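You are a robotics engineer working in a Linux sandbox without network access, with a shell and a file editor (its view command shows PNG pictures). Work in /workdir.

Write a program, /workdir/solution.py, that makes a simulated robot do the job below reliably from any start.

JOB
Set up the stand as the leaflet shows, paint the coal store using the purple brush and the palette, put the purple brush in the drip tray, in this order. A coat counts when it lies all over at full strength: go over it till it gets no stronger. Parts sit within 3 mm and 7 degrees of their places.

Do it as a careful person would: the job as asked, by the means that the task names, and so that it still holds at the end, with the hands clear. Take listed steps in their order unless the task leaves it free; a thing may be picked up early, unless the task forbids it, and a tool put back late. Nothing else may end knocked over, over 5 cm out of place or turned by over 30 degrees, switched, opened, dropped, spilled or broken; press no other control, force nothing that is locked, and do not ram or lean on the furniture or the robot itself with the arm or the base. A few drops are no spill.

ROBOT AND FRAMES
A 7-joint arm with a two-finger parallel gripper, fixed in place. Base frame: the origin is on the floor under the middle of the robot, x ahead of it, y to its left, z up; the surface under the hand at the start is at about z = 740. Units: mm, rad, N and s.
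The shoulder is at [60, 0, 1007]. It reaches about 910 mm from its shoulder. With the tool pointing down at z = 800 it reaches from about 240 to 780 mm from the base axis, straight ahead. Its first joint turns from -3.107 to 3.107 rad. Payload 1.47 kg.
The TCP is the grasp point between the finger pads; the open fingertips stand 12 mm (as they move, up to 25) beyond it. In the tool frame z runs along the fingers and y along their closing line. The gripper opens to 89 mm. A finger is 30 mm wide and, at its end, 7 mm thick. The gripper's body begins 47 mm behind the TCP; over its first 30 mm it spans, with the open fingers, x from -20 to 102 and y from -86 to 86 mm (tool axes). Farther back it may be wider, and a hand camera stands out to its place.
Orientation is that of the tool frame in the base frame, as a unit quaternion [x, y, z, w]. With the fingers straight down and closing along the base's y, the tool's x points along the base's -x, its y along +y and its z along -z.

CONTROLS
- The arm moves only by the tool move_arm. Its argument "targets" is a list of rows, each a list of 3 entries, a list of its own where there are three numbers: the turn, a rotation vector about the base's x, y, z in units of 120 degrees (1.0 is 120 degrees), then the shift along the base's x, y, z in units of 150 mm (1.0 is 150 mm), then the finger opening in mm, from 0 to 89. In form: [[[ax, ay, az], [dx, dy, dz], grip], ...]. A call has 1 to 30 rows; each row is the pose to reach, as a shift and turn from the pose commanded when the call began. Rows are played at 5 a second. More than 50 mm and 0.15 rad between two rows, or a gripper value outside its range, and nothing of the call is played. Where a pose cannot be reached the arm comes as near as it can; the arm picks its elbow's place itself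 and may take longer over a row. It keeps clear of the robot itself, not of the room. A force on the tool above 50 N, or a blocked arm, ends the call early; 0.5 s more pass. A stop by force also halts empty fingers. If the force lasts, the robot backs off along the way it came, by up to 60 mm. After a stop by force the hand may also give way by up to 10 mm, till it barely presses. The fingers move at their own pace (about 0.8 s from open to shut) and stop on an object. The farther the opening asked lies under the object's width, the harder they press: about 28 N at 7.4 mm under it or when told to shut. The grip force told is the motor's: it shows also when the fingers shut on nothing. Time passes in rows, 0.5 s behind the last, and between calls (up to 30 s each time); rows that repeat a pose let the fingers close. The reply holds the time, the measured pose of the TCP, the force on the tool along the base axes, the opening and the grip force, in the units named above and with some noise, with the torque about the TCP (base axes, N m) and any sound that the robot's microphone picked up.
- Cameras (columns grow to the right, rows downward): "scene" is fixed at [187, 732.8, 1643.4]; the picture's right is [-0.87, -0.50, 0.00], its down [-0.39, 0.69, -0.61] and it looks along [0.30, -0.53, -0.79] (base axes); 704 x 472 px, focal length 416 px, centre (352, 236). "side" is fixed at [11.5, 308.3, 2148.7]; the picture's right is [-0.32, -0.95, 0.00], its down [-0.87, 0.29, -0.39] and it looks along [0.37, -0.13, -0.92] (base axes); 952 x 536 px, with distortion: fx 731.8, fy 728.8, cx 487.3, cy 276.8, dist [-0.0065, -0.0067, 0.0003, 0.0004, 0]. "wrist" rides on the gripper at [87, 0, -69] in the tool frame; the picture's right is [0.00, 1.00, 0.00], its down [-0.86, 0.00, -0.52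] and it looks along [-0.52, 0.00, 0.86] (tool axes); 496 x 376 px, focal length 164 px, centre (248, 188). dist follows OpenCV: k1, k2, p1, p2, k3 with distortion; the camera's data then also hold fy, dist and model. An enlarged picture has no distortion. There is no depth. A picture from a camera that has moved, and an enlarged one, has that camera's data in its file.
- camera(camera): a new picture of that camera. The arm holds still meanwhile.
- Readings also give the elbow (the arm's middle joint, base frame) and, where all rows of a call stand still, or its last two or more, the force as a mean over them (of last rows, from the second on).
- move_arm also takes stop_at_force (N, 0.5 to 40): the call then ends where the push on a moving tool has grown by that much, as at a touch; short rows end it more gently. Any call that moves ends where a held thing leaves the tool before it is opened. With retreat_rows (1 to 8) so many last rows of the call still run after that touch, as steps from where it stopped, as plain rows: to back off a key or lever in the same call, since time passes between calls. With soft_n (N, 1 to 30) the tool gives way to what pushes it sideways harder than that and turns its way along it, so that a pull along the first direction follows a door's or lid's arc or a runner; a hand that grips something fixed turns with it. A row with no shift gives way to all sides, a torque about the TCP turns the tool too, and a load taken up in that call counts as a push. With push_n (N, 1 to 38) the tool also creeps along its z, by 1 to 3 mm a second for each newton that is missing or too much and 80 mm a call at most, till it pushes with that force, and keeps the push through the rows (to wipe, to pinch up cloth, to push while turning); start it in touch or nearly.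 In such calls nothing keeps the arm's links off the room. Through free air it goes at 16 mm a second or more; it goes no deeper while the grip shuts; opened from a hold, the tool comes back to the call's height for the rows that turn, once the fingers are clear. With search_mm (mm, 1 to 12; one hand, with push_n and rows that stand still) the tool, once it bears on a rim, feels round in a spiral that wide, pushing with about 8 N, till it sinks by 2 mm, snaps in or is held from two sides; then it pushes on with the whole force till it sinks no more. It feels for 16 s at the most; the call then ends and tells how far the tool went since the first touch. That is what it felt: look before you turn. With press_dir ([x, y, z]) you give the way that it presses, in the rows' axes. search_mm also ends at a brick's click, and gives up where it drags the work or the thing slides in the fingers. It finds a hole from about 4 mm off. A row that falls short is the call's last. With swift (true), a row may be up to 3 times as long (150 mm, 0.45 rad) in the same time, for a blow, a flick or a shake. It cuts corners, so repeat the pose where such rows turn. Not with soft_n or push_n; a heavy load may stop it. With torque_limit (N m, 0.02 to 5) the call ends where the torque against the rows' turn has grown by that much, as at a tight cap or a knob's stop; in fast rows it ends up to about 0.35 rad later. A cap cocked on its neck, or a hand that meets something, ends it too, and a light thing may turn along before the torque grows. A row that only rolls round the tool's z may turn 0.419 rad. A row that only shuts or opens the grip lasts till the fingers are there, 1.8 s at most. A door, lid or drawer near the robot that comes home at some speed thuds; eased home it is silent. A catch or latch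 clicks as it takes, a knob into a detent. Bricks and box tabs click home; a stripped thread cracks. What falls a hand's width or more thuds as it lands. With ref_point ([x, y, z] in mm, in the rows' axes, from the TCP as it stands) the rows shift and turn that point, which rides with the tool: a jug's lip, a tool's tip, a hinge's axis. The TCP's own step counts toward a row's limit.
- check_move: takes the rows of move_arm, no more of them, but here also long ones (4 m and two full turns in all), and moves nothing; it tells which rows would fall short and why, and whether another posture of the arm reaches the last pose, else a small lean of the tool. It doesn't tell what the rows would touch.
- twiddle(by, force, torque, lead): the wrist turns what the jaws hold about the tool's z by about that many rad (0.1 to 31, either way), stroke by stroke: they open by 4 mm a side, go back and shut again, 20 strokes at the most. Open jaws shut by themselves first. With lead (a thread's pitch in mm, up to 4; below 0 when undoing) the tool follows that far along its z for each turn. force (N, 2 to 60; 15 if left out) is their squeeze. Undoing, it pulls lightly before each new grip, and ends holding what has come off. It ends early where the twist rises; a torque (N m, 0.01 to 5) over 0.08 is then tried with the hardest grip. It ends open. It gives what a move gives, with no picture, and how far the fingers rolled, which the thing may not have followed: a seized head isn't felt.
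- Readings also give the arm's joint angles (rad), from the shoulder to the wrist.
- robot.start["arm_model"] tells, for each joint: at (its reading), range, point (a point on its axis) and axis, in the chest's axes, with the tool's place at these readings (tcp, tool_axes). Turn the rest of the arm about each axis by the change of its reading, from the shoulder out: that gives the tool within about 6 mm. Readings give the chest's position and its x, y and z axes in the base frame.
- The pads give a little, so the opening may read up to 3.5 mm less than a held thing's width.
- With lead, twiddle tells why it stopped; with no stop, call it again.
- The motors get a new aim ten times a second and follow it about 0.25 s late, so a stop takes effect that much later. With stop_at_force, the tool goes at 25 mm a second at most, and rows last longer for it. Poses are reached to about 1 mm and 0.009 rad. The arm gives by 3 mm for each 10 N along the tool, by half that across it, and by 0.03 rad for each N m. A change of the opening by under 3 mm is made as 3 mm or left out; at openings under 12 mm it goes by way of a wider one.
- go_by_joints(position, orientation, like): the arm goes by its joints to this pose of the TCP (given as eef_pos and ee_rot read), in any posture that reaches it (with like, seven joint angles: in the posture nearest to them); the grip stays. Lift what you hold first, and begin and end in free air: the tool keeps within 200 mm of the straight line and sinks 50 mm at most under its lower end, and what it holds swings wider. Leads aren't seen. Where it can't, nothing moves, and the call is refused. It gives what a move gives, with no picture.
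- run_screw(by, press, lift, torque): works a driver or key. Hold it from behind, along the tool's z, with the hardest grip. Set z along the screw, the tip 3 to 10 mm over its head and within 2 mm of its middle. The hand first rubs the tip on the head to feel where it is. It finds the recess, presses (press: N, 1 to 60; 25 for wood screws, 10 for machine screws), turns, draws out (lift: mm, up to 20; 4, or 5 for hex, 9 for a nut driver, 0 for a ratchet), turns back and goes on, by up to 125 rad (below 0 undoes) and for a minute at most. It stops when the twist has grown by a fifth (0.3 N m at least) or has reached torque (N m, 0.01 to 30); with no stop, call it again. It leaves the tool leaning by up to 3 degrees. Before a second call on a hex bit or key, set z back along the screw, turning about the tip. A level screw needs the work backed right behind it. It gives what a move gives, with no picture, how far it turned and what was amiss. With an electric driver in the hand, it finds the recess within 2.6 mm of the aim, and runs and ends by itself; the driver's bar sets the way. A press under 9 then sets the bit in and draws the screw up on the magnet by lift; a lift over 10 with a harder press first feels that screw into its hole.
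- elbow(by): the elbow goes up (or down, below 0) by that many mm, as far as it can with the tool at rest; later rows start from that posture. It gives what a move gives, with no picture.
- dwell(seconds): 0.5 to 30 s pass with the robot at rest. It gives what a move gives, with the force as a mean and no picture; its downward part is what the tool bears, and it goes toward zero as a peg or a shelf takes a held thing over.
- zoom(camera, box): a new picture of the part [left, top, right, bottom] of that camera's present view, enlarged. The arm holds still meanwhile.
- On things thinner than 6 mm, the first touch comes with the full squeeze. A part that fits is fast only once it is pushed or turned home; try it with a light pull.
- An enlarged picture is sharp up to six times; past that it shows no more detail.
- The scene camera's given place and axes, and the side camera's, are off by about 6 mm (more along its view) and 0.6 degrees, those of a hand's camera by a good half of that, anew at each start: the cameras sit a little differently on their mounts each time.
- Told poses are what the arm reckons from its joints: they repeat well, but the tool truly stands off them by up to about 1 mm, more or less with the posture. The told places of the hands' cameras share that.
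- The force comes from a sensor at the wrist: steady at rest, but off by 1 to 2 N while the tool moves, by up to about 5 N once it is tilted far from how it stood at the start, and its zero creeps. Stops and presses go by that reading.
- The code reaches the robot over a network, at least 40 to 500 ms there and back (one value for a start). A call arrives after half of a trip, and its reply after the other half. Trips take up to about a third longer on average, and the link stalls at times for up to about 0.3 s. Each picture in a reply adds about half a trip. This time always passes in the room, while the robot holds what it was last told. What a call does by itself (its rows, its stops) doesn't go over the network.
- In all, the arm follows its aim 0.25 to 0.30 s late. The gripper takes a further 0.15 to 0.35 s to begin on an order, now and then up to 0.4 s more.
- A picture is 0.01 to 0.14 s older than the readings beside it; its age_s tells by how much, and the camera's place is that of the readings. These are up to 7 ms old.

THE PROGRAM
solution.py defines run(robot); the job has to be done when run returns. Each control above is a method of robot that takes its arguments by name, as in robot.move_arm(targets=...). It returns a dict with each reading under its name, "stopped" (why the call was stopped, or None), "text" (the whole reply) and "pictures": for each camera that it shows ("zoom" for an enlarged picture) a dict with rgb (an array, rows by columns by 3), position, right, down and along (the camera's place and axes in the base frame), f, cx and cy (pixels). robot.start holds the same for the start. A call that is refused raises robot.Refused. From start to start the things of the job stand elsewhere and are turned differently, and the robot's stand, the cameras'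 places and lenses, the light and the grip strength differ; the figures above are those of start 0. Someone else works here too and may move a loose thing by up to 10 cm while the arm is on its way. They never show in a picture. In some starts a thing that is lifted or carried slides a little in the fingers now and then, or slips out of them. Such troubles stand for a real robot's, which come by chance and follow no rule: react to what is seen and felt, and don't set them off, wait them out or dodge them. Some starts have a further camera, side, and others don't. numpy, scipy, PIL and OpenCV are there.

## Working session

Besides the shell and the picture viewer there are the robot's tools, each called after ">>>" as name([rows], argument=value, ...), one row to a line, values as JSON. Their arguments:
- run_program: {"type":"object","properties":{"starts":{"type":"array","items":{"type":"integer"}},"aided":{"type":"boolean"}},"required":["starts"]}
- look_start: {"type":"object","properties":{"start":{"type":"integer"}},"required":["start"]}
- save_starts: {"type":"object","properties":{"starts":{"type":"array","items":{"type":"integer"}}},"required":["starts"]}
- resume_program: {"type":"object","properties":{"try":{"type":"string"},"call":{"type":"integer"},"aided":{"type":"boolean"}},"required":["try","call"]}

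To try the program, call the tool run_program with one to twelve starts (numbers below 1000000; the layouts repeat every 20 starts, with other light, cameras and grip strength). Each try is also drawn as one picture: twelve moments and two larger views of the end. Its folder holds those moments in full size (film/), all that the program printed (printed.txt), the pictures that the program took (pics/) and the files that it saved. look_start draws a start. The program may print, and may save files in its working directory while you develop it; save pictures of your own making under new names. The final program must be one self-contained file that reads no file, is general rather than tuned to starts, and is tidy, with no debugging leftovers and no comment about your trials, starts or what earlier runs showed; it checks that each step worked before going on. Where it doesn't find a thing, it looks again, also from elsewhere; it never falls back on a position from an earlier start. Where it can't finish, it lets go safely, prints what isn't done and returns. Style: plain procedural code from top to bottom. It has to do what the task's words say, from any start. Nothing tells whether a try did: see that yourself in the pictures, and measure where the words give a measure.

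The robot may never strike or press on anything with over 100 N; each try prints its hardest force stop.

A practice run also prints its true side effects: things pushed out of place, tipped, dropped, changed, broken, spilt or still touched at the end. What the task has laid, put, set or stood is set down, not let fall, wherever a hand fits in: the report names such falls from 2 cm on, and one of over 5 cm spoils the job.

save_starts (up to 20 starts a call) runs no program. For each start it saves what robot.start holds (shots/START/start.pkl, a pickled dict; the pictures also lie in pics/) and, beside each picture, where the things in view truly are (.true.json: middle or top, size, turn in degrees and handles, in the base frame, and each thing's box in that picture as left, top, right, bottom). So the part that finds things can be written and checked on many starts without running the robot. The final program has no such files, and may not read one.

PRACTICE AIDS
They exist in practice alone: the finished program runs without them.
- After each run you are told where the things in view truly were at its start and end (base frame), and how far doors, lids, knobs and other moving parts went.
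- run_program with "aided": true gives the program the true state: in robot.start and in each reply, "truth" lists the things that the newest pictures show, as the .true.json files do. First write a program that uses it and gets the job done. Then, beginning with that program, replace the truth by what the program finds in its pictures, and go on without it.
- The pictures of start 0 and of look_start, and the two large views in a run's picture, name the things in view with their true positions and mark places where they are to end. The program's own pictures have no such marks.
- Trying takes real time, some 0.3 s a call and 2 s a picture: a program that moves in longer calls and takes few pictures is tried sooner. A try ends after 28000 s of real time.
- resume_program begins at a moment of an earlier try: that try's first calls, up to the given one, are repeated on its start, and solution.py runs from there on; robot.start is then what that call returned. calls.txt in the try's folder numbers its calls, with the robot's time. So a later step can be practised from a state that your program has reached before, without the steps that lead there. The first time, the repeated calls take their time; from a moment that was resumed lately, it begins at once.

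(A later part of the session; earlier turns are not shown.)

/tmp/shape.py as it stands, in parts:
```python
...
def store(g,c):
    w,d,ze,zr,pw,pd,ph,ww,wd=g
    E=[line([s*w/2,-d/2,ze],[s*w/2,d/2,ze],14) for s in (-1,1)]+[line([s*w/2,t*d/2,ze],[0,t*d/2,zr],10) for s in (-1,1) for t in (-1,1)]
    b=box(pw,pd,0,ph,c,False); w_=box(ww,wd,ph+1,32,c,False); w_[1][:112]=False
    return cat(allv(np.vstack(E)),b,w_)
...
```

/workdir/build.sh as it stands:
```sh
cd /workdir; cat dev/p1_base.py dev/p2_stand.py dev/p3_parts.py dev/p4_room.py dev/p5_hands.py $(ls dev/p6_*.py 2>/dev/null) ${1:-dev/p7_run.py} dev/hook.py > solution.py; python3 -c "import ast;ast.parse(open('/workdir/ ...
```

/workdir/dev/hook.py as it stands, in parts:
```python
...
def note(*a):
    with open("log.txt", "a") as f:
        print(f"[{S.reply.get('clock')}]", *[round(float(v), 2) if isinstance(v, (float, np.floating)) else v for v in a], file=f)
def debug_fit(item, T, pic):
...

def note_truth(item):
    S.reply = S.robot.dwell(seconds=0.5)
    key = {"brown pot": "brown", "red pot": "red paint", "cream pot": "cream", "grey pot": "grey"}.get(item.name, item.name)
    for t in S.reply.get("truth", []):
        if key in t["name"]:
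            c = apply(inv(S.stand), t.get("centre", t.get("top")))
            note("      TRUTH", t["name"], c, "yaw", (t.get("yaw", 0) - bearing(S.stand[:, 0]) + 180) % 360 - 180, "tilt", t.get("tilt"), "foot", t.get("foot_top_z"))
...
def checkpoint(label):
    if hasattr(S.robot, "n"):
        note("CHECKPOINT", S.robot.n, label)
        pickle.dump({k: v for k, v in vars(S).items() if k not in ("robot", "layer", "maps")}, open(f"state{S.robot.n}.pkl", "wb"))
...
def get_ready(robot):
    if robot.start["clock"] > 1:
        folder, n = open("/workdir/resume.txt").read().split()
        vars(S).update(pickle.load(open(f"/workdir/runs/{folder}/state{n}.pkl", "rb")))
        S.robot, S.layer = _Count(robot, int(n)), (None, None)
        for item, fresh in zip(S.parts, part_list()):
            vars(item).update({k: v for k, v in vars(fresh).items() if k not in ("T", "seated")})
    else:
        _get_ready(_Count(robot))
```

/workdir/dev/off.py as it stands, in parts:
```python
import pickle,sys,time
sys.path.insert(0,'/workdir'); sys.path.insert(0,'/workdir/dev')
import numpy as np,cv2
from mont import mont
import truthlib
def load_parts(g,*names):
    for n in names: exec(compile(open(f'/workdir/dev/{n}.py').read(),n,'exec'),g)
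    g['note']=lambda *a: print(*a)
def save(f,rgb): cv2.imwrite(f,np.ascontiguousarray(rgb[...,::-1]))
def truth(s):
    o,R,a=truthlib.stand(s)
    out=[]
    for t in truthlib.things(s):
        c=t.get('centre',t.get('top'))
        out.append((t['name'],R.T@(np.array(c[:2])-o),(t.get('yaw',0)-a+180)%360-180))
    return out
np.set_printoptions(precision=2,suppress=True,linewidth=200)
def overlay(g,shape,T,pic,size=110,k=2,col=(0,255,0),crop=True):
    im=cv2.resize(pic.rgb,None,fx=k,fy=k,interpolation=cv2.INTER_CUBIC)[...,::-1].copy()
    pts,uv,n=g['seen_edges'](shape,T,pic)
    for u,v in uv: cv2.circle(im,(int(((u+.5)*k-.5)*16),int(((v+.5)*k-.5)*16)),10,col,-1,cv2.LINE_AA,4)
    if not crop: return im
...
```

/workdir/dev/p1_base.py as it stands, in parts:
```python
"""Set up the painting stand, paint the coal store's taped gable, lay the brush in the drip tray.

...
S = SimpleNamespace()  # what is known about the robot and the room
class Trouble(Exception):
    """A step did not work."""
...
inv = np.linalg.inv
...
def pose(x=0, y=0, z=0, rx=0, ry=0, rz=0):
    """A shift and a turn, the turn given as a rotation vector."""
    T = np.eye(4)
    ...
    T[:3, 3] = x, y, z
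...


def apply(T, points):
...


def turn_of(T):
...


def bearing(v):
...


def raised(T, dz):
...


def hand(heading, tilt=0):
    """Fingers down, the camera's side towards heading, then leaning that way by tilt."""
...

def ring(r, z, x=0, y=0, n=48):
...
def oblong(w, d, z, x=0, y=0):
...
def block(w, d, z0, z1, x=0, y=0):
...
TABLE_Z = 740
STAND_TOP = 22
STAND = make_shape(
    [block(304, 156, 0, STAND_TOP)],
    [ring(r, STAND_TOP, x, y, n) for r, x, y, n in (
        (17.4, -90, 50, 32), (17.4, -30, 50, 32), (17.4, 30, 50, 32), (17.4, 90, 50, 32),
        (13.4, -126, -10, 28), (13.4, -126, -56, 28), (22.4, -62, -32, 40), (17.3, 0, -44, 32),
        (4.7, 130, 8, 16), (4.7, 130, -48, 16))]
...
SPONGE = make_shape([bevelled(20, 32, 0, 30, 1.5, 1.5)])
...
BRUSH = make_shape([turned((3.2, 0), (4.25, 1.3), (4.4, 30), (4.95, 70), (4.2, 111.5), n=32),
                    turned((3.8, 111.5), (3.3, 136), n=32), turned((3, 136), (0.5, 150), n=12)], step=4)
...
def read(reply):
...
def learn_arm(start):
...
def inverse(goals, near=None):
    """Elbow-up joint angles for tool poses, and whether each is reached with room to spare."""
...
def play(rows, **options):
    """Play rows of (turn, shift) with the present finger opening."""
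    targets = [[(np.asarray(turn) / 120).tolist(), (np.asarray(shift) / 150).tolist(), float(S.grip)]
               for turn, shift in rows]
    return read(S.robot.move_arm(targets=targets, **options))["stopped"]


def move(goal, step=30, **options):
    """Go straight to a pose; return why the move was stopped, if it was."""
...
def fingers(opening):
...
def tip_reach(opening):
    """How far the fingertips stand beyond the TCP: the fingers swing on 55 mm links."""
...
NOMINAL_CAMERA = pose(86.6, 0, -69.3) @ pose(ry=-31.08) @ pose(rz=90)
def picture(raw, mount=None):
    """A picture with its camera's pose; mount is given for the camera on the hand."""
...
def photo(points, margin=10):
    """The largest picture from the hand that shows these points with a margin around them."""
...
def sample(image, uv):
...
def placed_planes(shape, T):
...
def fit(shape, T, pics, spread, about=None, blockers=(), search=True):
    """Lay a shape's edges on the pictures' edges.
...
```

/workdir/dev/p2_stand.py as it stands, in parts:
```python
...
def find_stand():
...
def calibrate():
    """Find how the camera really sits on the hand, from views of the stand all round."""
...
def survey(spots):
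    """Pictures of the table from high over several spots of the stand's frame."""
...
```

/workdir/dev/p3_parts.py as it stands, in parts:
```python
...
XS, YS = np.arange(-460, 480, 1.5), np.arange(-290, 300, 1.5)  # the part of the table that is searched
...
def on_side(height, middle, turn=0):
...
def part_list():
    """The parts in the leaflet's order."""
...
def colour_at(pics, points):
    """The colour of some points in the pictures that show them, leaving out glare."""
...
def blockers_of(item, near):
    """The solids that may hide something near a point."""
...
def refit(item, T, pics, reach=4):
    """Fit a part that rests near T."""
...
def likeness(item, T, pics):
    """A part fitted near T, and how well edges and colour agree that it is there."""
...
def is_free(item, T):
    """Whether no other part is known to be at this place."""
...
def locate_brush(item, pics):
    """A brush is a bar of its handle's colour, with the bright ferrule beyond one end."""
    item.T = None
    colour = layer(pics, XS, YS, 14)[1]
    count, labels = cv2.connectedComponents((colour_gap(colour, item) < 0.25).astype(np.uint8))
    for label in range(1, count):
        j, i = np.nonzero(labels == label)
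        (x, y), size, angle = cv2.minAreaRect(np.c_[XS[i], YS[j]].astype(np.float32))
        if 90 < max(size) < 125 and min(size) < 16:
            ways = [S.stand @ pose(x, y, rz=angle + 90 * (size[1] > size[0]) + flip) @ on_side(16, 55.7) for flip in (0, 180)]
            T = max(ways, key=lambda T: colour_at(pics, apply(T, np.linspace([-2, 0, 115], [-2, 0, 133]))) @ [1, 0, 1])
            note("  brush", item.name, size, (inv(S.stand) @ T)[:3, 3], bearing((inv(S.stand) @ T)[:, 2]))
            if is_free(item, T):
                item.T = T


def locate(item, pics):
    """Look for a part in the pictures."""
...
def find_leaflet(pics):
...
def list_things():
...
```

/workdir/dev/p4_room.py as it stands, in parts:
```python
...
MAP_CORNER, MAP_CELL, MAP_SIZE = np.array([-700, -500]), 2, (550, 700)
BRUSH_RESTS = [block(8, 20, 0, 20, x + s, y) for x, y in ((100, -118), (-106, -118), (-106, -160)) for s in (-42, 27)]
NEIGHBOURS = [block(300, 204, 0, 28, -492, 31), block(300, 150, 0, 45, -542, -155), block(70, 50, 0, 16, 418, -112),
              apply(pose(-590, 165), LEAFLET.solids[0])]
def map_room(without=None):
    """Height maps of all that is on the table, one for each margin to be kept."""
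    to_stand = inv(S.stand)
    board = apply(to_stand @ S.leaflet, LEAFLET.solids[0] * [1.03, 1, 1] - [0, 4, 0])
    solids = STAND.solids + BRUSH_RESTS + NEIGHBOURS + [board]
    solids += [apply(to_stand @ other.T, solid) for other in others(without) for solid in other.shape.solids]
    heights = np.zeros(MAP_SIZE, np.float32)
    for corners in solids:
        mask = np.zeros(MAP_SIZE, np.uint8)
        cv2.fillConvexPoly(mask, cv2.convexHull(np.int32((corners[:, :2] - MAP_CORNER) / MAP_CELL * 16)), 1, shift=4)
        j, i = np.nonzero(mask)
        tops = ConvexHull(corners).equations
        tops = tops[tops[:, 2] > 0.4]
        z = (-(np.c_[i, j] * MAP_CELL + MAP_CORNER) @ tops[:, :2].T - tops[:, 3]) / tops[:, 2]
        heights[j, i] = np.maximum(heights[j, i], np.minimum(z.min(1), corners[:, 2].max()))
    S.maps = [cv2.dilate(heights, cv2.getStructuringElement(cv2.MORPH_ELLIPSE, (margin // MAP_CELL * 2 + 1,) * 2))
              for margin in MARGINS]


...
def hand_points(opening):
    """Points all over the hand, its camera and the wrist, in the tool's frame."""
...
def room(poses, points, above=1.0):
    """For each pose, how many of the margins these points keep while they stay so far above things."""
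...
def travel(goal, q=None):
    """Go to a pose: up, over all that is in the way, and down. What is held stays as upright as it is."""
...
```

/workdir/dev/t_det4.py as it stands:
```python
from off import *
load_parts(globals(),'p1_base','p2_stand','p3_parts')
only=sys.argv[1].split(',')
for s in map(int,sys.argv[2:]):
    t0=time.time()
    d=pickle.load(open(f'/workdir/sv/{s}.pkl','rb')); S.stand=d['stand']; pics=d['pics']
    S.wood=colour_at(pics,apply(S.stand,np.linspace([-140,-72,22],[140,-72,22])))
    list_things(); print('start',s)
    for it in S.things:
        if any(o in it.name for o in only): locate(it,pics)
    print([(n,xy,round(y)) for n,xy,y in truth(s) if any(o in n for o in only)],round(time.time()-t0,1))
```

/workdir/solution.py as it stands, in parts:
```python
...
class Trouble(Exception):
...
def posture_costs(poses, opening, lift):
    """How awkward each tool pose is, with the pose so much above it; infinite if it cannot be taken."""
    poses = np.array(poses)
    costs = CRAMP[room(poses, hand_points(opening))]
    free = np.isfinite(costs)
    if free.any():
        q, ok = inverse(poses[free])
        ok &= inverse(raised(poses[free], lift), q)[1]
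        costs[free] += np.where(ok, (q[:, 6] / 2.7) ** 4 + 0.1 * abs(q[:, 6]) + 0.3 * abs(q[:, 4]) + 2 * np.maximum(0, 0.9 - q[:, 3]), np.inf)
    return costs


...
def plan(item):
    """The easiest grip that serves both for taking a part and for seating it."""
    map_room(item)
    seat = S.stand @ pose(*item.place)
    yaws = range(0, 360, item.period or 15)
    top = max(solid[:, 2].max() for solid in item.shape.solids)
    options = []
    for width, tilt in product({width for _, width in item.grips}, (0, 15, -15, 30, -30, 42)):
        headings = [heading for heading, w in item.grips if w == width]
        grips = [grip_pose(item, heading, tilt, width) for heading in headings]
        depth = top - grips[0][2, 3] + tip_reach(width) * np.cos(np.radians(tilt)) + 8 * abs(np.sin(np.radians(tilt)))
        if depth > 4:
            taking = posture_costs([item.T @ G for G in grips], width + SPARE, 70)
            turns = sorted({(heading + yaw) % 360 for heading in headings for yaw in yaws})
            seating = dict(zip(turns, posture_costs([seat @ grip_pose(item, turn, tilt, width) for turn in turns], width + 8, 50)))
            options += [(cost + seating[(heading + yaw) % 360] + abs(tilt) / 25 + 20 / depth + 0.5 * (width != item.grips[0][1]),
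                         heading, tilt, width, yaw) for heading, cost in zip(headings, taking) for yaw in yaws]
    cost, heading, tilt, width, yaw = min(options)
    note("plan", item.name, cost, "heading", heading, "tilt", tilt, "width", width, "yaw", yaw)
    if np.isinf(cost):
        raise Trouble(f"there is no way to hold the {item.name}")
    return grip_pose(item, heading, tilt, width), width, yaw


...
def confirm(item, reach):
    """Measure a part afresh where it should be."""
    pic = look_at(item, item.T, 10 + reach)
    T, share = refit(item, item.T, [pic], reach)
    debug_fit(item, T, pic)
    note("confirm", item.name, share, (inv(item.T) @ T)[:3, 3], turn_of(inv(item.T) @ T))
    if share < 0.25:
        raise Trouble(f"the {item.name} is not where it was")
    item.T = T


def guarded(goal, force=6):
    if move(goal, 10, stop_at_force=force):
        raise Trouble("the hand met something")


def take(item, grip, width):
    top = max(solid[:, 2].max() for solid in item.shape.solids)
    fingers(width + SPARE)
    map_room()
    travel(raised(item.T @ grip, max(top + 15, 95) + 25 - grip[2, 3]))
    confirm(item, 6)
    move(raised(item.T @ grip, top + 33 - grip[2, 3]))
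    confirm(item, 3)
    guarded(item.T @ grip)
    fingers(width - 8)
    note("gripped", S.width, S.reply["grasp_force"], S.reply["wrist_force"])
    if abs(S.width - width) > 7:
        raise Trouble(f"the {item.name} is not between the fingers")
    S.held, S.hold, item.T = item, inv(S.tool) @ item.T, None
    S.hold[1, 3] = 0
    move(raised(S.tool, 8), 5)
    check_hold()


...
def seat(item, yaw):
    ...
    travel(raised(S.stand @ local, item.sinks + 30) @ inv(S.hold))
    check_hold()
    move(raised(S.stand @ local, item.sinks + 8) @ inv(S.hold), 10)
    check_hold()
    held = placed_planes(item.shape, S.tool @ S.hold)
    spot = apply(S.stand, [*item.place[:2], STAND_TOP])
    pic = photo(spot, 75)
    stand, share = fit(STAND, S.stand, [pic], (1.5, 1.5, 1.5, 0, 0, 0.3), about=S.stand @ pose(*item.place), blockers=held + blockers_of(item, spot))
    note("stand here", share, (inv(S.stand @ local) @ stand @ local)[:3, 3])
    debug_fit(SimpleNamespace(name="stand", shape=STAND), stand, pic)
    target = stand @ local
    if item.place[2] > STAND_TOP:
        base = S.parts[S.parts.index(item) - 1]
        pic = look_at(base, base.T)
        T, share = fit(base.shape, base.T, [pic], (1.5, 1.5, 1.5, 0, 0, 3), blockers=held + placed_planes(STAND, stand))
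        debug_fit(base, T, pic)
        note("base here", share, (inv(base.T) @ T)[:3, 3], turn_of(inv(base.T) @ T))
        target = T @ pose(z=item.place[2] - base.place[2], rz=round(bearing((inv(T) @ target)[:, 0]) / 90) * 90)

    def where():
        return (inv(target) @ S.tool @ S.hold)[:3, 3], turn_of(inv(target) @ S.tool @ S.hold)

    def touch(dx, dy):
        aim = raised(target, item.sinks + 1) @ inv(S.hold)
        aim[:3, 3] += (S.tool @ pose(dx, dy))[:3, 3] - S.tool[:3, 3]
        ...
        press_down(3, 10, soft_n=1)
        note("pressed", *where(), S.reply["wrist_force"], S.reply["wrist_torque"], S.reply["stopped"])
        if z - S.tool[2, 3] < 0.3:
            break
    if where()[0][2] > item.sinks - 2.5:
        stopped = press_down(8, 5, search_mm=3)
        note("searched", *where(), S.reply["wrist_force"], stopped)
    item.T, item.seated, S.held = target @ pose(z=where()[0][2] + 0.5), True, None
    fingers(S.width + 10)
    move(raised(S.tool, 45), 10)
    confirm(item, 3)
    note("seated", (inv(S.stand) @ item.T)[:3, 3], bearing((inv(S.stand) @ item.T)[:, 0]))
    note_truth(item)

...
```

```bash
cd /workdir && python3 - <<'E'
s=open('dev/p3_parts.py').read()
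old=s[s.index("            ways = [S.stand"):s.index("            if is_free(item, T):")]
new='''            ways = [pose(x, y, rz=angle + 90 * (size[1] > size[0]) + flip) @ on_side(16, 55.7) for flip in (0, 180)]
            T = S.stand @ max(ways, key=lambda T: along(T, 116, 132) @ [1, 0, 1] - along(T, 138, 145)[2])
            note("  brush", item.name, round(bearing((inv(S.stand) @ T)[:, 2])), np.array([along(T, 116, 132) @ [1, 0, 1] - along(T, 138, 145)[2] for T in ways]))
'''
s=s.replace(old,new)
s=s.replace('''    count, labels = cv2.connectedComponents(''','''
    def along(T, z0, z1):
        points = apply(T, np.linspace([0, 0, z0], [0, 0, z1]))
        return sample(colour, (points[None, :, :2] - [XS[0], YS[0]]) / (XS[1] - XS[0]))[0].mean(0)

    count, labels = cv2.connectedComponents(''')
s=s.replace("with the bright ferrule beyond one end","with the bright ferrule and the tan bristles beyond one end")
open('dev/p3_parts.py','w').write(s)
E
cd dev && python3 t_det4.py 'd brush,e brush' $(seq 0 19) 2>&1 | grep -v array | cut -c1-150 | uniq | paste -sd' ' | sed 's/start/\nstart/g; s/brush//g; s/  */ /g'
```

```text
start 0 red 0 [5.45 4.73] red 0 [4.77 5.46] red 0 [5.45 4.73] red 0 [4.77 5.46] purple 0 [4.81 5.59] 
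start 1 red 0 [5.58 4.81] red 0 [5.66 4.92] red 0 [5.58 4.81] red 0 [5.66 4.92] purple 0 [4.91 5.53] 
start 2 red 0 [5.48 4.54] red 0 [5.49 4.49] red 0 [5.48 4.54] red 0 [5.49 4.49] purple 0 [4.66 5.56] 
start 3 red 0 [5.4 4.54] red 0 [5.42 4.53] red 0 [5.4 4.54] red 0 [5.42 4.53] purple 1 [5.26 4.65] 
start 4 red 0 [5.46 4.64] red 0 [5.52 4.71] red 0 [5.46 4.64] red 0 [5.52 4.71] purple 0 [5.5 4.79] 
start 5 red 0 [4.81 5.48] red 0 [4.9 5.51] red 0 [4.81 5.48] red 0 [4.9 5.51] purple 0 [5.52 4.9 ] 
start 6 red 0 [5.44 4.77] red 0 [4.8 5.51] red 0 [5.44 4.77] red 0 [4.8 5.51] purple 0 [5.46 4.77] 
start 7 red 0 [5.52 4.63] red 0 [4.75 5.56] red 0 [5.52 4.63] red 0 [4.75 5.56] purple 0 [5.52 4.81] 
start 8 red 0 [4.61 5.31] red 0 [4.66 5.39] red 0 [4.61 5.31] red 0 [4.66 5.39] purple 0 [5.47 4.65] 
start 9 red 0 [5.42 4.7 ] red 0 [5.4 4.54] red 0 [5.42 4.7 ] red 0 [5.4 4.54] purple 0 [5.44 4.75] 
start 10 red 0 [5.31 4.64] red 0 [5.39 4.61] red 0 [5.31 4.64] red 0 [5.39 4.61] purple 0 [4.66 5.47] 
start 11 red 0 [5.25 4.65] red 0 [4.64 5.23] red 0 [5.25 4.65] red 0 [4.64 5.23] purple 0 [5.23 4.69] 
start 12 red 0 [4.6 5.43] red 0 [5.37 4.72] red 0 [4.6 5.43] red 0 [5.37 4.72] purple 0 [5.33 4.68] 
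start 13 red 0 [5.46 4.84] red 0 [5.5 4.86] red 0 [5.46 4.84] red 0 [5.5 4.86] purple 0 [4.85 5.49] 
start 14 red 0 [4.63 5.26] red 0 [4.67 5.24] red 0 [4.63 5.26] red 0 [4.67 5.24] purple 0 [4.72 5.5 ] 
start 15 red 0 [5.39 4.65] red 0 [4.74 5.47] red 0 [5.39 4.65] red 0 [4.74 5.47] purple 0 [5.44 4.71] 
start 16 red 0 [4.6 5.22] red 0 [4.68 5.37] red 0 [4.6 5.22] red 0 [4.68 5.37] purple 0 [4.76 5.37] 
start 17 red 0 [5.29 4.7 ] red 0 [4.7 5.51] red 0 [5.29 4.7 ] red 0 [4.7 5.51] purple 0 [5.36 4.77] 
start 18 red 0 [5.56 4.79] red 0 [5.62 5.3 ] red 0 [5.56 4.79] red 0 [5.62 5.3 ] purple 0 [4.89 5.67] 
start 19 red 0 [5.46 4.75] red 0 [4.78 5.46] red 0 [5.46 4.75] red 0 [4.78 5.46] purple 0 [5.41 4.77]
```

```bash
cd /workdir && python3 - <<'E'
s=open('dev/p3_parts.py').read()
a=s.index('            note("  brush"'); b=s.index('            if is_free(item, T):')
s=s[:a]+s[b:]
open('dev/p3_parts.py','w').write(s)
s=open('dev/p4_room.py').read()
a=s.index('BRUSH_RESTS ='); b=s.index('NEIGHBOURS =')
s=s[:a]+s[b:]
s=s.replace("STAND.solids + BRUSH_RESTS + NEIGHBOURS","STAND.solids + S.rack + NEIGHBOURS")
open('dev/p4_room.py','w').write(s)
E
cat > dev/p5_hands.py <<'E'

# ---------------------------------------------------------------- picking and seating

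SPARE = 14  # how much wider than a thing the fingers open
CRAMP = np.array([np.inf, 9, 4, 1.5, 0.5, 0])  # the cost of keeping only so many margins


def posture_costs(poses, points, lift):
    """How awkward each tool pose is, with the pose so much above it; infinite if it cannot be taken."""
    poses, index = np.unique(np.round(poses, 4) + 0.0, axis=0, return_inverse=True)
    costs = CRAMP[room(poses, points)]
    free = np.isfinite(costs)
    if free.any():
        q, ok = inverse(poses[free])
        ok &= inverse(raised(poses[free], lift), q)[1]
        costs[free] += np.where(ok, (q[:, 6] / 2.7) ** 4 + 0.1 * abs(q[:, 6]) + 0.3 * abs(q[:, 4])
                                + 2 * np.maximum(0, 0.9 - q[:, 3]), np.inf)
    return costs[index.ravel()]


def grips_for(item, width):
    """Ways to take a part across a width as it lies: the tool in the part's frame, and a cost."""
    floor = max(apply(item.T, item.shape.corners)[:, 2].min() - 4.5, TABLE_Z + 2)
    rim = item.sinks if item.place and item.place[2] < STAND_TOP else 0
    tips = oblong(31, width, tip_reach(width))
    for heading, tilt in product([heading for heading, w in item.grips if w == width], item.tilts):
        G = hand(heading, tilt)
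        tool = item.T @ raised(G, max(item.grip_z, rim + 2 - apply(G, tips)[:, 2].min()))
        G = inv(item.T) @ raised(tool, max(0, floor - apply(tool, tips)[:, 2].min()))
        x, y, z = apply(inv(G), item.shape.edges[:, :3]).T
        overlap = tip_reach(width) - z[(abs(x) < 15) & (abs(y) > width / 2 - 1.5)].min(initial=99)
        if abs(tool[2, 1]) < 0.25 and tool[2, 2] < -0.45 and overlap > 4:
            yield G, 20 / overlap + abs(tilt) / 25 * (item.shape is not BRUSH) + 0.5 * (width != item.grips[0][1])


def plan(item):
    """The easiest grip that serves both for taking a part and for seating it."""
    map_room(item)
    yaws = range(0, 360, item.period or 15) if item.place else [0]
    options = [(np.inf,)]
    for width in {width for _, width in item.grips}:
        ways = list(grips_for(item, width))
        if ways:
            grips, costs = map(np.array, zip(*ways))
            costs += posture_costs(item.T @ grips, np.vstack([hand_points(width + SPARE), hand_points(width)]), 60)
            seating = [0] * len(grips)
            if item.place:
                seats = [S.stand @ pose(*item.place, rz=yaw) @ G for G in grips for yaw in yaws]
                seating = posture_costs(seats, hand_points(width + 8), 50)
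            total = costs[:, None] + np.reshape(seating, (len(grips), -1))
            i, k = np.unravel_index(total.argmin(), total.shape)
            options.append((total[i, k], grips[i], width, yaws[k]))
    best = min(options, key=lambda option: option[0])
    if np.isinf(best[0]):
        raise Trouble(f"there is no way to hold the {item.name}")
    note("plan", item.name, best[0], "tilt", np.degrees(np.arctan2(best[1][2, 0], -best[1][2, 2])), "at", best[1][:3, 3], "width", best[2], "yaw", best[3])
    return best[1:]


def look_at(item, T, margin=12):
    return photo(apply(T, item.shape.corners), margin)


def confirm(item, pics, reach):
    """Measure a part afresh where it should be, with one more picture."""
    pics.append(look_at(item, item.T, 10 + reach))
    T, share = refit(item, item.T, pics, reach)
    debug_fit(item, T, pics[-1])
    note("confirm", item.name, share, (inv(item.T) @ T)[:3, 3], turn_of(inv(item.T) @ T))
    item.T = T if share > 0.35 else None
    if item.T is None:
        raise Trouble(f"the {item.name} is not where it was")


def guarded(goal, force=6):
    if move(goal, 10, stop_at_force=force):
        raise Trouble("the hand met something")


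def take(item, grip, width):
    def over(gap):
        tool = item.T @ grip
        tips = apply(tool, oblong(31, width, tip_reach(width + SPARE)))
        return raised(tool, apply(item.T, item.shape.corners)[:, 2].max() + gap - tips[:, 2].min())

    fingers(width + SPARE)
    map_room()
    travel(over(max(20, 80 - np.ptp(apply(item.T, item.shape.corners)[:, 2]))))
    pics = []
    confirm(item, pics, 6)
    guarded(over(6))
    confirm(item, pics, 3)
    guarded(item.T @ grip)
    fingers(width - 8)
    note("gripped", S.width, S.reply["grasp_force"], S.reply["wrist_force"])
    S.taken_from, item.T = item.T, None
    if abs(S.width - width) > (7 if item.shape is SPONGE else 3):
        raise Trouble(f"the {item.name} is not between the fingers")
    S.held, S.hold, S.held_width = item, inv(S.tool) @ S.taken_from, S.width
    S.hold[1, 3] -= apply(S.hold, [0, 0, grip[2, 3]])[1]


def check_hold():
    """Measure how the held thing sits in the fingers: it may have slid in them."""
    item = S.held
    T = S.tool @ S.hold
    corners = apply(T, item.shape.corners)
    pic = photo(np.vstack([corners, corners - [0, 0, 20]]), 6)
    firm = fit(item.shape, T, [pic], (0.6, 0.3, 0.6, 0.3, 0.3, 0.6), about=S.tool)
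    slid = [fit(item.shape, raised(T, -slide), [pic], (3, 0.7, 3, 1, 4 + slide / 3, 2), about=S.tool) for slide in range(0, 35, 5)]
    T, share = max([firm] + [(T, share - 0.1) for T, share in slid], key=lambda found: found[1])
    note("hold", firm[1], np.array([f[1] for f in slid]), (inv(S.tool) @ T)[:3, 3] - S.hold[:3, 3], turn_of(inv(S.tool) @ T @ inv(S.hold)), S.width)
    debug_fit(item, T, pic)
    if share < 0.3:
        raise Trouble(f"the {item.name} is not seen in the fingers")
    S.hold = inv(S.tool) @ T


def aim(item, yaw):
    """Where the held part has to go, measured from just above that place."""
    local = pose(*item.place, rz=yaw)
    held = placed_planes(item.shape, S.tool @ S.hold)
    if item.place[2] > STAND_TOP:
        base = S.parts[S.parts.index(item) - 1]
        T, share = fit(base.shape, base.T, [look_at(base, base.T)], (1.5, 1.5, 1, 0, 0, 3),
                       blockers=held + blockers_of(base, base.T[:3, 3]))
        note("base here", share, (inv(base.T) @ T)[:3, 3], turn_of(inv(base.T) @ T))
        return T @ pose(z=item.place[2] - base.place[2], rz=round(bearing((inv(T) @ S.stand @ local)[:, 0]) / 90) * 90)
    spot = apply(S.stand, [*item.place[:2], STAND_TOP])
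    pic = photo(spot, 75)
    stand, share = fit(STAND, S.stand, [pic], (1.5, 1.5, 1, 0, 0, 0.3), S.stand @ local, held + blockers_of(item, spot))
    note("stand here", share, (inv(S.stand @ local) @ stand @ local)[:3, 3])
    debug_fit(SimpleNamespace(name="stand", shape=STAND), stand, pic)
    return stand @ local


def press_home():
    """Press down gently, giving way to the sides, till the hand sinks no more."""
    for _ in range(6):
        height = S.tool[2, 3]
        stopped = play([(np.zeros(3), np.zeros(3))] * 10, push_n=3, soft_n=1, press_dir=[0, 0, -1])
        note("  pressed", height - S.tool[2, 3], S.reply["wrist_force"], S.reply.get("mean force"), stopped)
        if height - S.tool[2, 3] < 1:
            break


def release():
    fingers(S.width + 10)
    S.held = None
    move(raised(S.tool, 45), 10)


def seat(item, yaw):
    map_room()
    for miss in [np.zeros(3)] * 2 + [*ring(1.6, 0, n=6), *ring(3, 0, n=8)]:
        travel(raised(S.stand @ pose(*item.place, rz=yaw), item.sinks + 35) @ inv(S.hold))
        check_hold()
        target = aim(item, yaw)
        if not move(pose(*miss) @ raised(target, item.sinks + 2) @ inv(S.hold), 10, stop_at_force=3):
            note("  free", S.reply["wrist_force"], S.reply.get("mean force"))
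            press_home()
        note("seating", miss, (inv(target) @ S.tool @ S.hold)[:3, 3], turn_of(inv(target) @ S.tool @ S.hold))
        if (inv(target) @ S.tool @ S.hold)[2, 3] < 2:
            break
    else:
        raise Trouble(f"the {item.name} does not go into its place")
    release()
    check_seat(item, target)


def check_seat(item, target):
    """See that a part stands level and deep in its place."""
    pic = look_at(item, target, 16)
    blockers = blockers_of(item, target[:3, 3])
    lean, turn = 4 if item.shape is BRUSH else 1, 3 * (item.period > 0)
    level = fit(item.shape, target, [pic], (1.2, 1.2, 0.7, lean, lean, turn), blockers=blockers)
    askew = fit(item.shape, raised(target, 3), [pic], (4, 4, 5, 12, 12, 2 * turn), blockers=blockers)
    note("seated", level[1], (inv(target) @ level[0])[:3, 3], turn_of(inv(target) @ level[0]), "or", askew[1], (inv(target) @ askew[0])[:3, 3], turn_of(inv(target) @ askew[0]))
    debug_fit(item, level[0], pic)
    item.done = level[1] > max(0.35, askew[1] - 0.12)
    item.T = level[0] if item.done else askew[0] if askew[1] > 0.45 else None
    note_truth(item)
    if not item.done:
        raise Trouble(f"the {item.name} does not sit in its place")


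def get_clear():
    """After a trouble: set down what is held, where it was taken if possible, and lift the hand."""
    item = S.held
    if item is not None and not S.lost:
        try:
            map_room()
            travel(raised(S.taken_from, 35) @ inv(S.hold))
        except Trouble:
            pass
        move(raised(S.tool, TABLE_Z - apply(S.tool @ S.hold, item.shape.corners)[:, 2].min() - 3), 4, stop_at_force=2)
    S.lost = False
    release()
E
python3 - <<'E'
s=open('/workdir/dev/p1_base.py').read()
s=s.replace('''    return read(S.robot.move_arm(targets=targets, **options))["stopped"]
''','''    stopped = read(S.robot.move_arm(targets=targets, **options))["stopped"]
    if S.held is not None and "left the tool" in (stopped or ""):
        name, S.held = S.held.name, None
        raise Trouble(f"the {name} slipped out of the fingers")
    return stopped
''')
open('/workdir/dev/p1_base.py','w').write(s)
s=open('/workdir/dev/p5_hands.py').read()
s=s.replace("if item is not None and not S.lost:","if item is not None:").replace("    S.lost = False\n","")
s=s.replace('''    fingers(S.width + 10)
    S.held = None
''','''    S.held = None
    fingers(S.width + 10)
''')
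open('/workdir/dev/p5_hands.py','w').write(s)
E
cat > dev/p7_run.py <<'E'

# ---------------------------------------------------------------- the job

SURVEY = (-300, -120), (-200, 60), (-70, -130), (70, 60), (200, -120), (300, 40)


def get_ready(robot):
    S.robot, S.mount, S.grip, S.held, S.looks = robot, NOMINAL_CAMERA, 89, None, 0
    read(robot.start)
    learn_arm(robot.start)
    list_things()
    find_stand()
    near = calibrate()
    pics = survey(SURVEY)
    S.wood = colour_at(pics, apply(S.stand, np.linspace([-140, -72, STAND_TOP], [140, -72, STAND_TOP])))
    find_leaflet(pics + near)
    for item in S.things:
        locate(item, pics)
    S.rack = [apply(inv(S.stand) @ item.T, block(32, 64, z - 5, z + 5, 11)) for item in S.things for z in (33, 102)
              if item.shape is BRUSH and item.T is not None]


def look_again():
    """Survey the table from other places than before, and find what is not where it was."""
    S.looks += 1
    fingers(89)
    move(raised(S.tool, max(0, TABLE_Z + 260 - S.tool[2, 3])))
    pics = survey(np.add(SURVEY, apply(pose(rz=140 * S.looks), [45, 0, 0])[:2]))
    for item in S.things:
        if item.T is not None and not item.done and item.shape is not BRUSH and likeness(item, item.T, pics)[1] < 0.42:
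            item.T = None
    for item in S.things:
        if item.T is None:
            locate(item, pics)


def put_in_place(item):
    grip, width, yaw = plan(item)
    take(item, grip, width)
    seat(item, yaw)


def persist(step, item):
    """Do a step with a thing, and try again after troubles."""
    for attempt in range(5):
        try:
            if item.T is None:
                look_again()
            if item.T is None:
                raise Trouble(f"the {item.name} was not found")
            return step(item)
        except Trouble as trouble:
            note("TROUBLE", trouble)
            get_clear()
            if attempt == 4:
                raise


def run(robot):
    get_ready(robot)
    try:
        for item in S.parts:
            if not item.done:
                checkpoint(item.name)
                persist(put_in_place, item)
        checkpoint("painting")
    except Trouble as trouble:
        note("GAVE UP", trouble)
E
python3 - <<'E'
s=open('/workdir/dev/hook.py').read()
s=s.replace('''        for item, fresh in zip(S.parts, part_list()):
            vars(item).update({k: v for k, v in vars(fresh).items() if k not in ("T", "seated")})''','''        old, held = S.things, S.held
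        list_things()
        for item, was in zip(S.things, old):
            item.T, item.done = was.T, was.done
            if was.period == 360: item.period = 360
            if was is held: S.held = item''')
s=s.replace('''def note_truth(item):
    S.reply = S.robot.dwell(seconds=0.5)''','''def note_truth(item):
    if "truth" not in S.reply: return
    S.reply = S.robot.dwell(seconds=0.5)''')
s=s.replace('''"grey pot": "grey"}''','''"grey pot": "grey", "red brush": "round brush"}''')
open('/workdir/dev/hook.py','w').write(s)
E
cat > dev/t_plan.py <<'E'
from off import *
load_parts(globals(),'p1_base','p2_stand','p3_parts','p4_room','p5_hands')
key={'brown pot':'brown','red pot':'red paint','cream pot':'cream','grey pot':'grey','thimble cup':'cup','coal store':'store','drip tray':'tray','red brush':'round brush'}
def setup(s):
    st=pickle.load(open(f'/workdir/shots/{s}/start.pkl','rb')); learn_arm(st); read(st); S.held=None; S.grip=89
    S.stand,S.leaflet=pickle.load(open(f'/workdir/sv/l{s}.pkl','rb'))
    tr=truth(s); list_things()
    for it in S.things:
        k=[i for i,t in enumerate(tr) if key.get(it.name,it.name) in t[0]][0]; n,xy,y=tr.pop(k)
        it.T=S.stand@(pose(*xy)@on_side(16,75) if it.shape is BRUSH else pose(*xy,rz=y))
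    S.rack = [apply(inv(S.stand) @ item.T, block(32, 64, z - 5, z + 5, 11)) for item in S.things for z in (33, 102) if item.shape is BRUSH]
    S.store.period=360
if __name__=='__main__':
  for s in map(int,sys.argv[1:]):
    t0=time.time(); setup(s); out=[]
    for it in S.parts+[S.brush]:
        note=lambda *a: out.append(f'{a[1][:4]} {a[2]:.1f} t{a[4]:.0f}'+(f' y{a[10]}' if it.shape is BRUSH else ''))
        try: g,w,y=plan(it)
        except Trouble: y=0; out.append('**'+it.name+'**')
        if it.place: it.T=S.stand@pose(*it.place,rz=y)
    print(s,'|'.join(out),round(time.time()-t0,1),flush=True)
E
cd dev; (python3 t_plan.py $(seq 0 9) > /tmp/a.txt 2>&1 & python3 t_plan.py $(seq 10 19) > /tmp/b.txt 2>&1; wait); cat /tmp/a.txt /tmp/b.txt
```

```text
0 brow 1.4 t15|red  3.9 t30|crea 0.8 t0|grey 0.8 t0|spon 3.0 t15|thim 2.8 t0|thim 1.9 t0|pale 3.3 t0|beak 1.1 t0|hand 1.3 t0|crad 2.4 t0|coal 1.0 t0|red  5.9 t50 y105|**red brush**|**purple brush** 7.5
1 brow 2.5 t30|red  1.3 t0|crea 2.1 t-15|grey 0.7 t0|spon 2.0 t0|thim 1.8 t0|thim 1.9 t0|pale 3.2 t0|beak 1.2 t0|hand 1.9 t0|**cradle**|coal 1.0 t0|red  5.7 t50 y75|**red brush**|**purple brush** 6.8
2 brow 0.7 t0|red  0.9 t0|crea 0.8 t0|grey 0.9 t0|spon 2.2 t0|thim 1.3 t0|thim 1.8 t0|pale 3.4 t0|beak 1.2 t0|hand 1.4 t0|crad 2.0 t0|coal 3.2 t15|**red brush**|**red brush**|**purple brush** 8.7
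3 brow 1.2 t0|red  2.3 t0|crea 0.8 t0|grey 0.8 t0|**sponge**|thim 1.9 t0|thim 1.9 t0|pale 3.0 t0|beak 1.1 t0|hand 1.3 t0|crad 7.9 t15|coal 0.8 t0|**red brush**|**red brush**|**purple brush** 8.5
4 brow 3.2 t-30|red  0.9 t0|crea 0.8 t0|grey 1.3 t0|spon 2.3 t0|thim 1.3 t0|thim 2.3 t0|pale 3.1 t0|beak 1.2 t0|hand 1.7 t0|crad 2.0 t0|coal 1.0 t0|red  5.7 t50 y75|**red brush**|**purple brush** 8.6
5 brow 3.3 t-15|red  7.4 t15|crea 0.9 t0|grey 0.9 t0|spon 2.0 t0|thim 1.8 t0|thim 3.4 t45|pale 3.2 t0|beak 1.2 t0|hand 7.1 t15|crad 7.0 t15|coal 0.9 t0|red  5.7 t50 y75|**red brush**|**purple brush** 8.5
6 brow 0.7 t0|red  2.3 t15|crea 0.8 t0|grey 1.6 t0|spon 2.3 t0|thim 2.8 t0|thim 1.8 t0|pale 3.0 t0|beak 1.1 t0|hand 1.4 t0|crad 2.4 t0|coal 1.3 t0|**red brush**|**red brush**|**purple brush** 6.0
7 brow 0.8 t0|red  0.9 t0|crea 0.9 t0|grey 0.9 t0|**sponge**|thim 1.4 t0|thim 1.8 t0|pale 3.1 t0|beak 2.5 t-15|hand 1.6 t0|crad 2.0 t0|coal 3.4 t15|red  5.7 t50 y75|**red brush**|**purple brush** 6.6
8 brow 0.7 t0|red  1.2 t0|crea 1.4 t0|grey 1.3 t0|spon 3.9 t15|thim 1.5 t0|thim 1.8 t0|pale 3.1 t0|beak 1.1 t0|hand 4.3 t15|crad 2.0 t0|coal 1.5 t0|**red brush**|**red brush**|**purple brush** 7.8
9 brow 4.1 t30|red  1.2 t0|crea 1.8 t0|grey 0.8 t0|spon 4.5 t-15|thim 1.3 t0|thim 2.0 t0|pale 3.7 t0|beak 1.1 t0|hand 3.6 t15|crad 1.8 t0|coal 2.8 t-15|**red brush**|**red brush**|**purple brush** 6.1
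10 brow 0.8 t0|red  1.3 t0|crea 3.4 t-15|grey 0.8 t0|spon 2.2 t0|thim 1.4 t0|thim 2.3 t0|pale 3.1 t0|beak 1.3 t0|hand 1.5 t0|crad 2.0 t0|coal 0.9 t0|**red brush**|**red brush**|**purple brush** 7.9
11 brow 1.2 t0|**red pot**|crea 0.7 t0|grey 1.7 t15|spon 2.5 t15|thim 1.4 t0|thim 1.8 t0|pale 13.1 t-15|beak 1.8 t0|hand 2.6 t0|crad 1.9 t0|coal 1.8 t0|**red brush**|**red brush**|**purple brush** 7.9
12 brow 1.2 t0|red  1.3 t0|crea 0.7 t0|grey 0.9 t0|spon 1.6 t0|thim 1.6 t0|thim 1.9 t0|pale 3.1 t0|beak 1.4 t0|hand 1.3 t0|crad 1.8 t0|coal 0.6 t0|**red brush**|**red brush**|**purple brush** 7.5
13 brow 1.3 t0|red  0.8 t0|crea 0.8 t0|grey 0.9 t0|spon 1.9 t0|thim 1.3 t0|thim 1.8 t0|pale 3.1 t0|beak 1.7 t15|hand 3.9 t30|crad 3.0 t15|coal 1.7 t15|red  10.7 t50 y75|**red brush**|**purple brush** 7.9
14 brow 1.3 t0|red  1.0 t0|crea 2.1 t15|grey 2.4 t15|spon 2.4 t0|thim 1.3 t0|thim 2.3 t0|pale 3.1 t0|beak 1.1 t0|hand 1.3 t0|crad 2.5 t0|coal 1.0 t0|**red brush**|**red brush**|**purple brush** 5.9
15 brow 2.2 t15|red  1.4 t0|crea 3.7 t15|grey 2.0 t15|spon 1.9 t0|thim 4.8 t30|thim 1.8 t0|pale 3.1 t0|beak 1.3 t0|hand 2.8 t15|crad 3.4 t15|**coal store**|**red brush**|**red brush**|**purple brush** 5.6
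16 brow 0.8 t0|red  2.1 t15|crea 2.1 t15|grey 0.9 t0|spon 3.2 t0|thim 1.9 t0|thim 2.3 t0|pale 3.1 t0|beak 1.7 t15|hand 1.7 t0|crad 2.4 t0|coal 1.7 t0|**red brush**|**red brush**|**purple brush** 6.1
17 brow 2.5 t30|red  1.4 t0|crea 2.2 t0|grey 1.5 t0|spon 2.9 t-15|thim 1.3 t0|thim 1.8 t0|pale 3.3 t0|beak 1.1 t0|hand 4.1 t15|crad 2.2 t0|coal 0.9 t0|**red brush**|**red brush**|**purple brush** 7.6
18 brow 0.7 t0|red  0.8 t0|crea 1.3 t0|**grey pot**|spon 2.4 t0|thim 1.4 t0|thim 2.3 t0|pale 3.2 t0|beak 1.1 t0|hand 1.4 t0|crad 2.0 t0|coal 1.9 t0|red  10.7 t50 y75|**red brush**|**purple brush** 8.3
19 brow 0.9 t0|red  2.2 t0|crea 2.5 t15|grey 1.2 t0|spon 2.4 t0|thim 1.8 t0|thim 1.8 t0|pale 3.0 t0|beak 1.1 t0|hand 2.9 t15|crad 1.9 t0|coal 0.7 t0|red  10.7 t50 y75|**red brush**|**purple brush** 8.0
```

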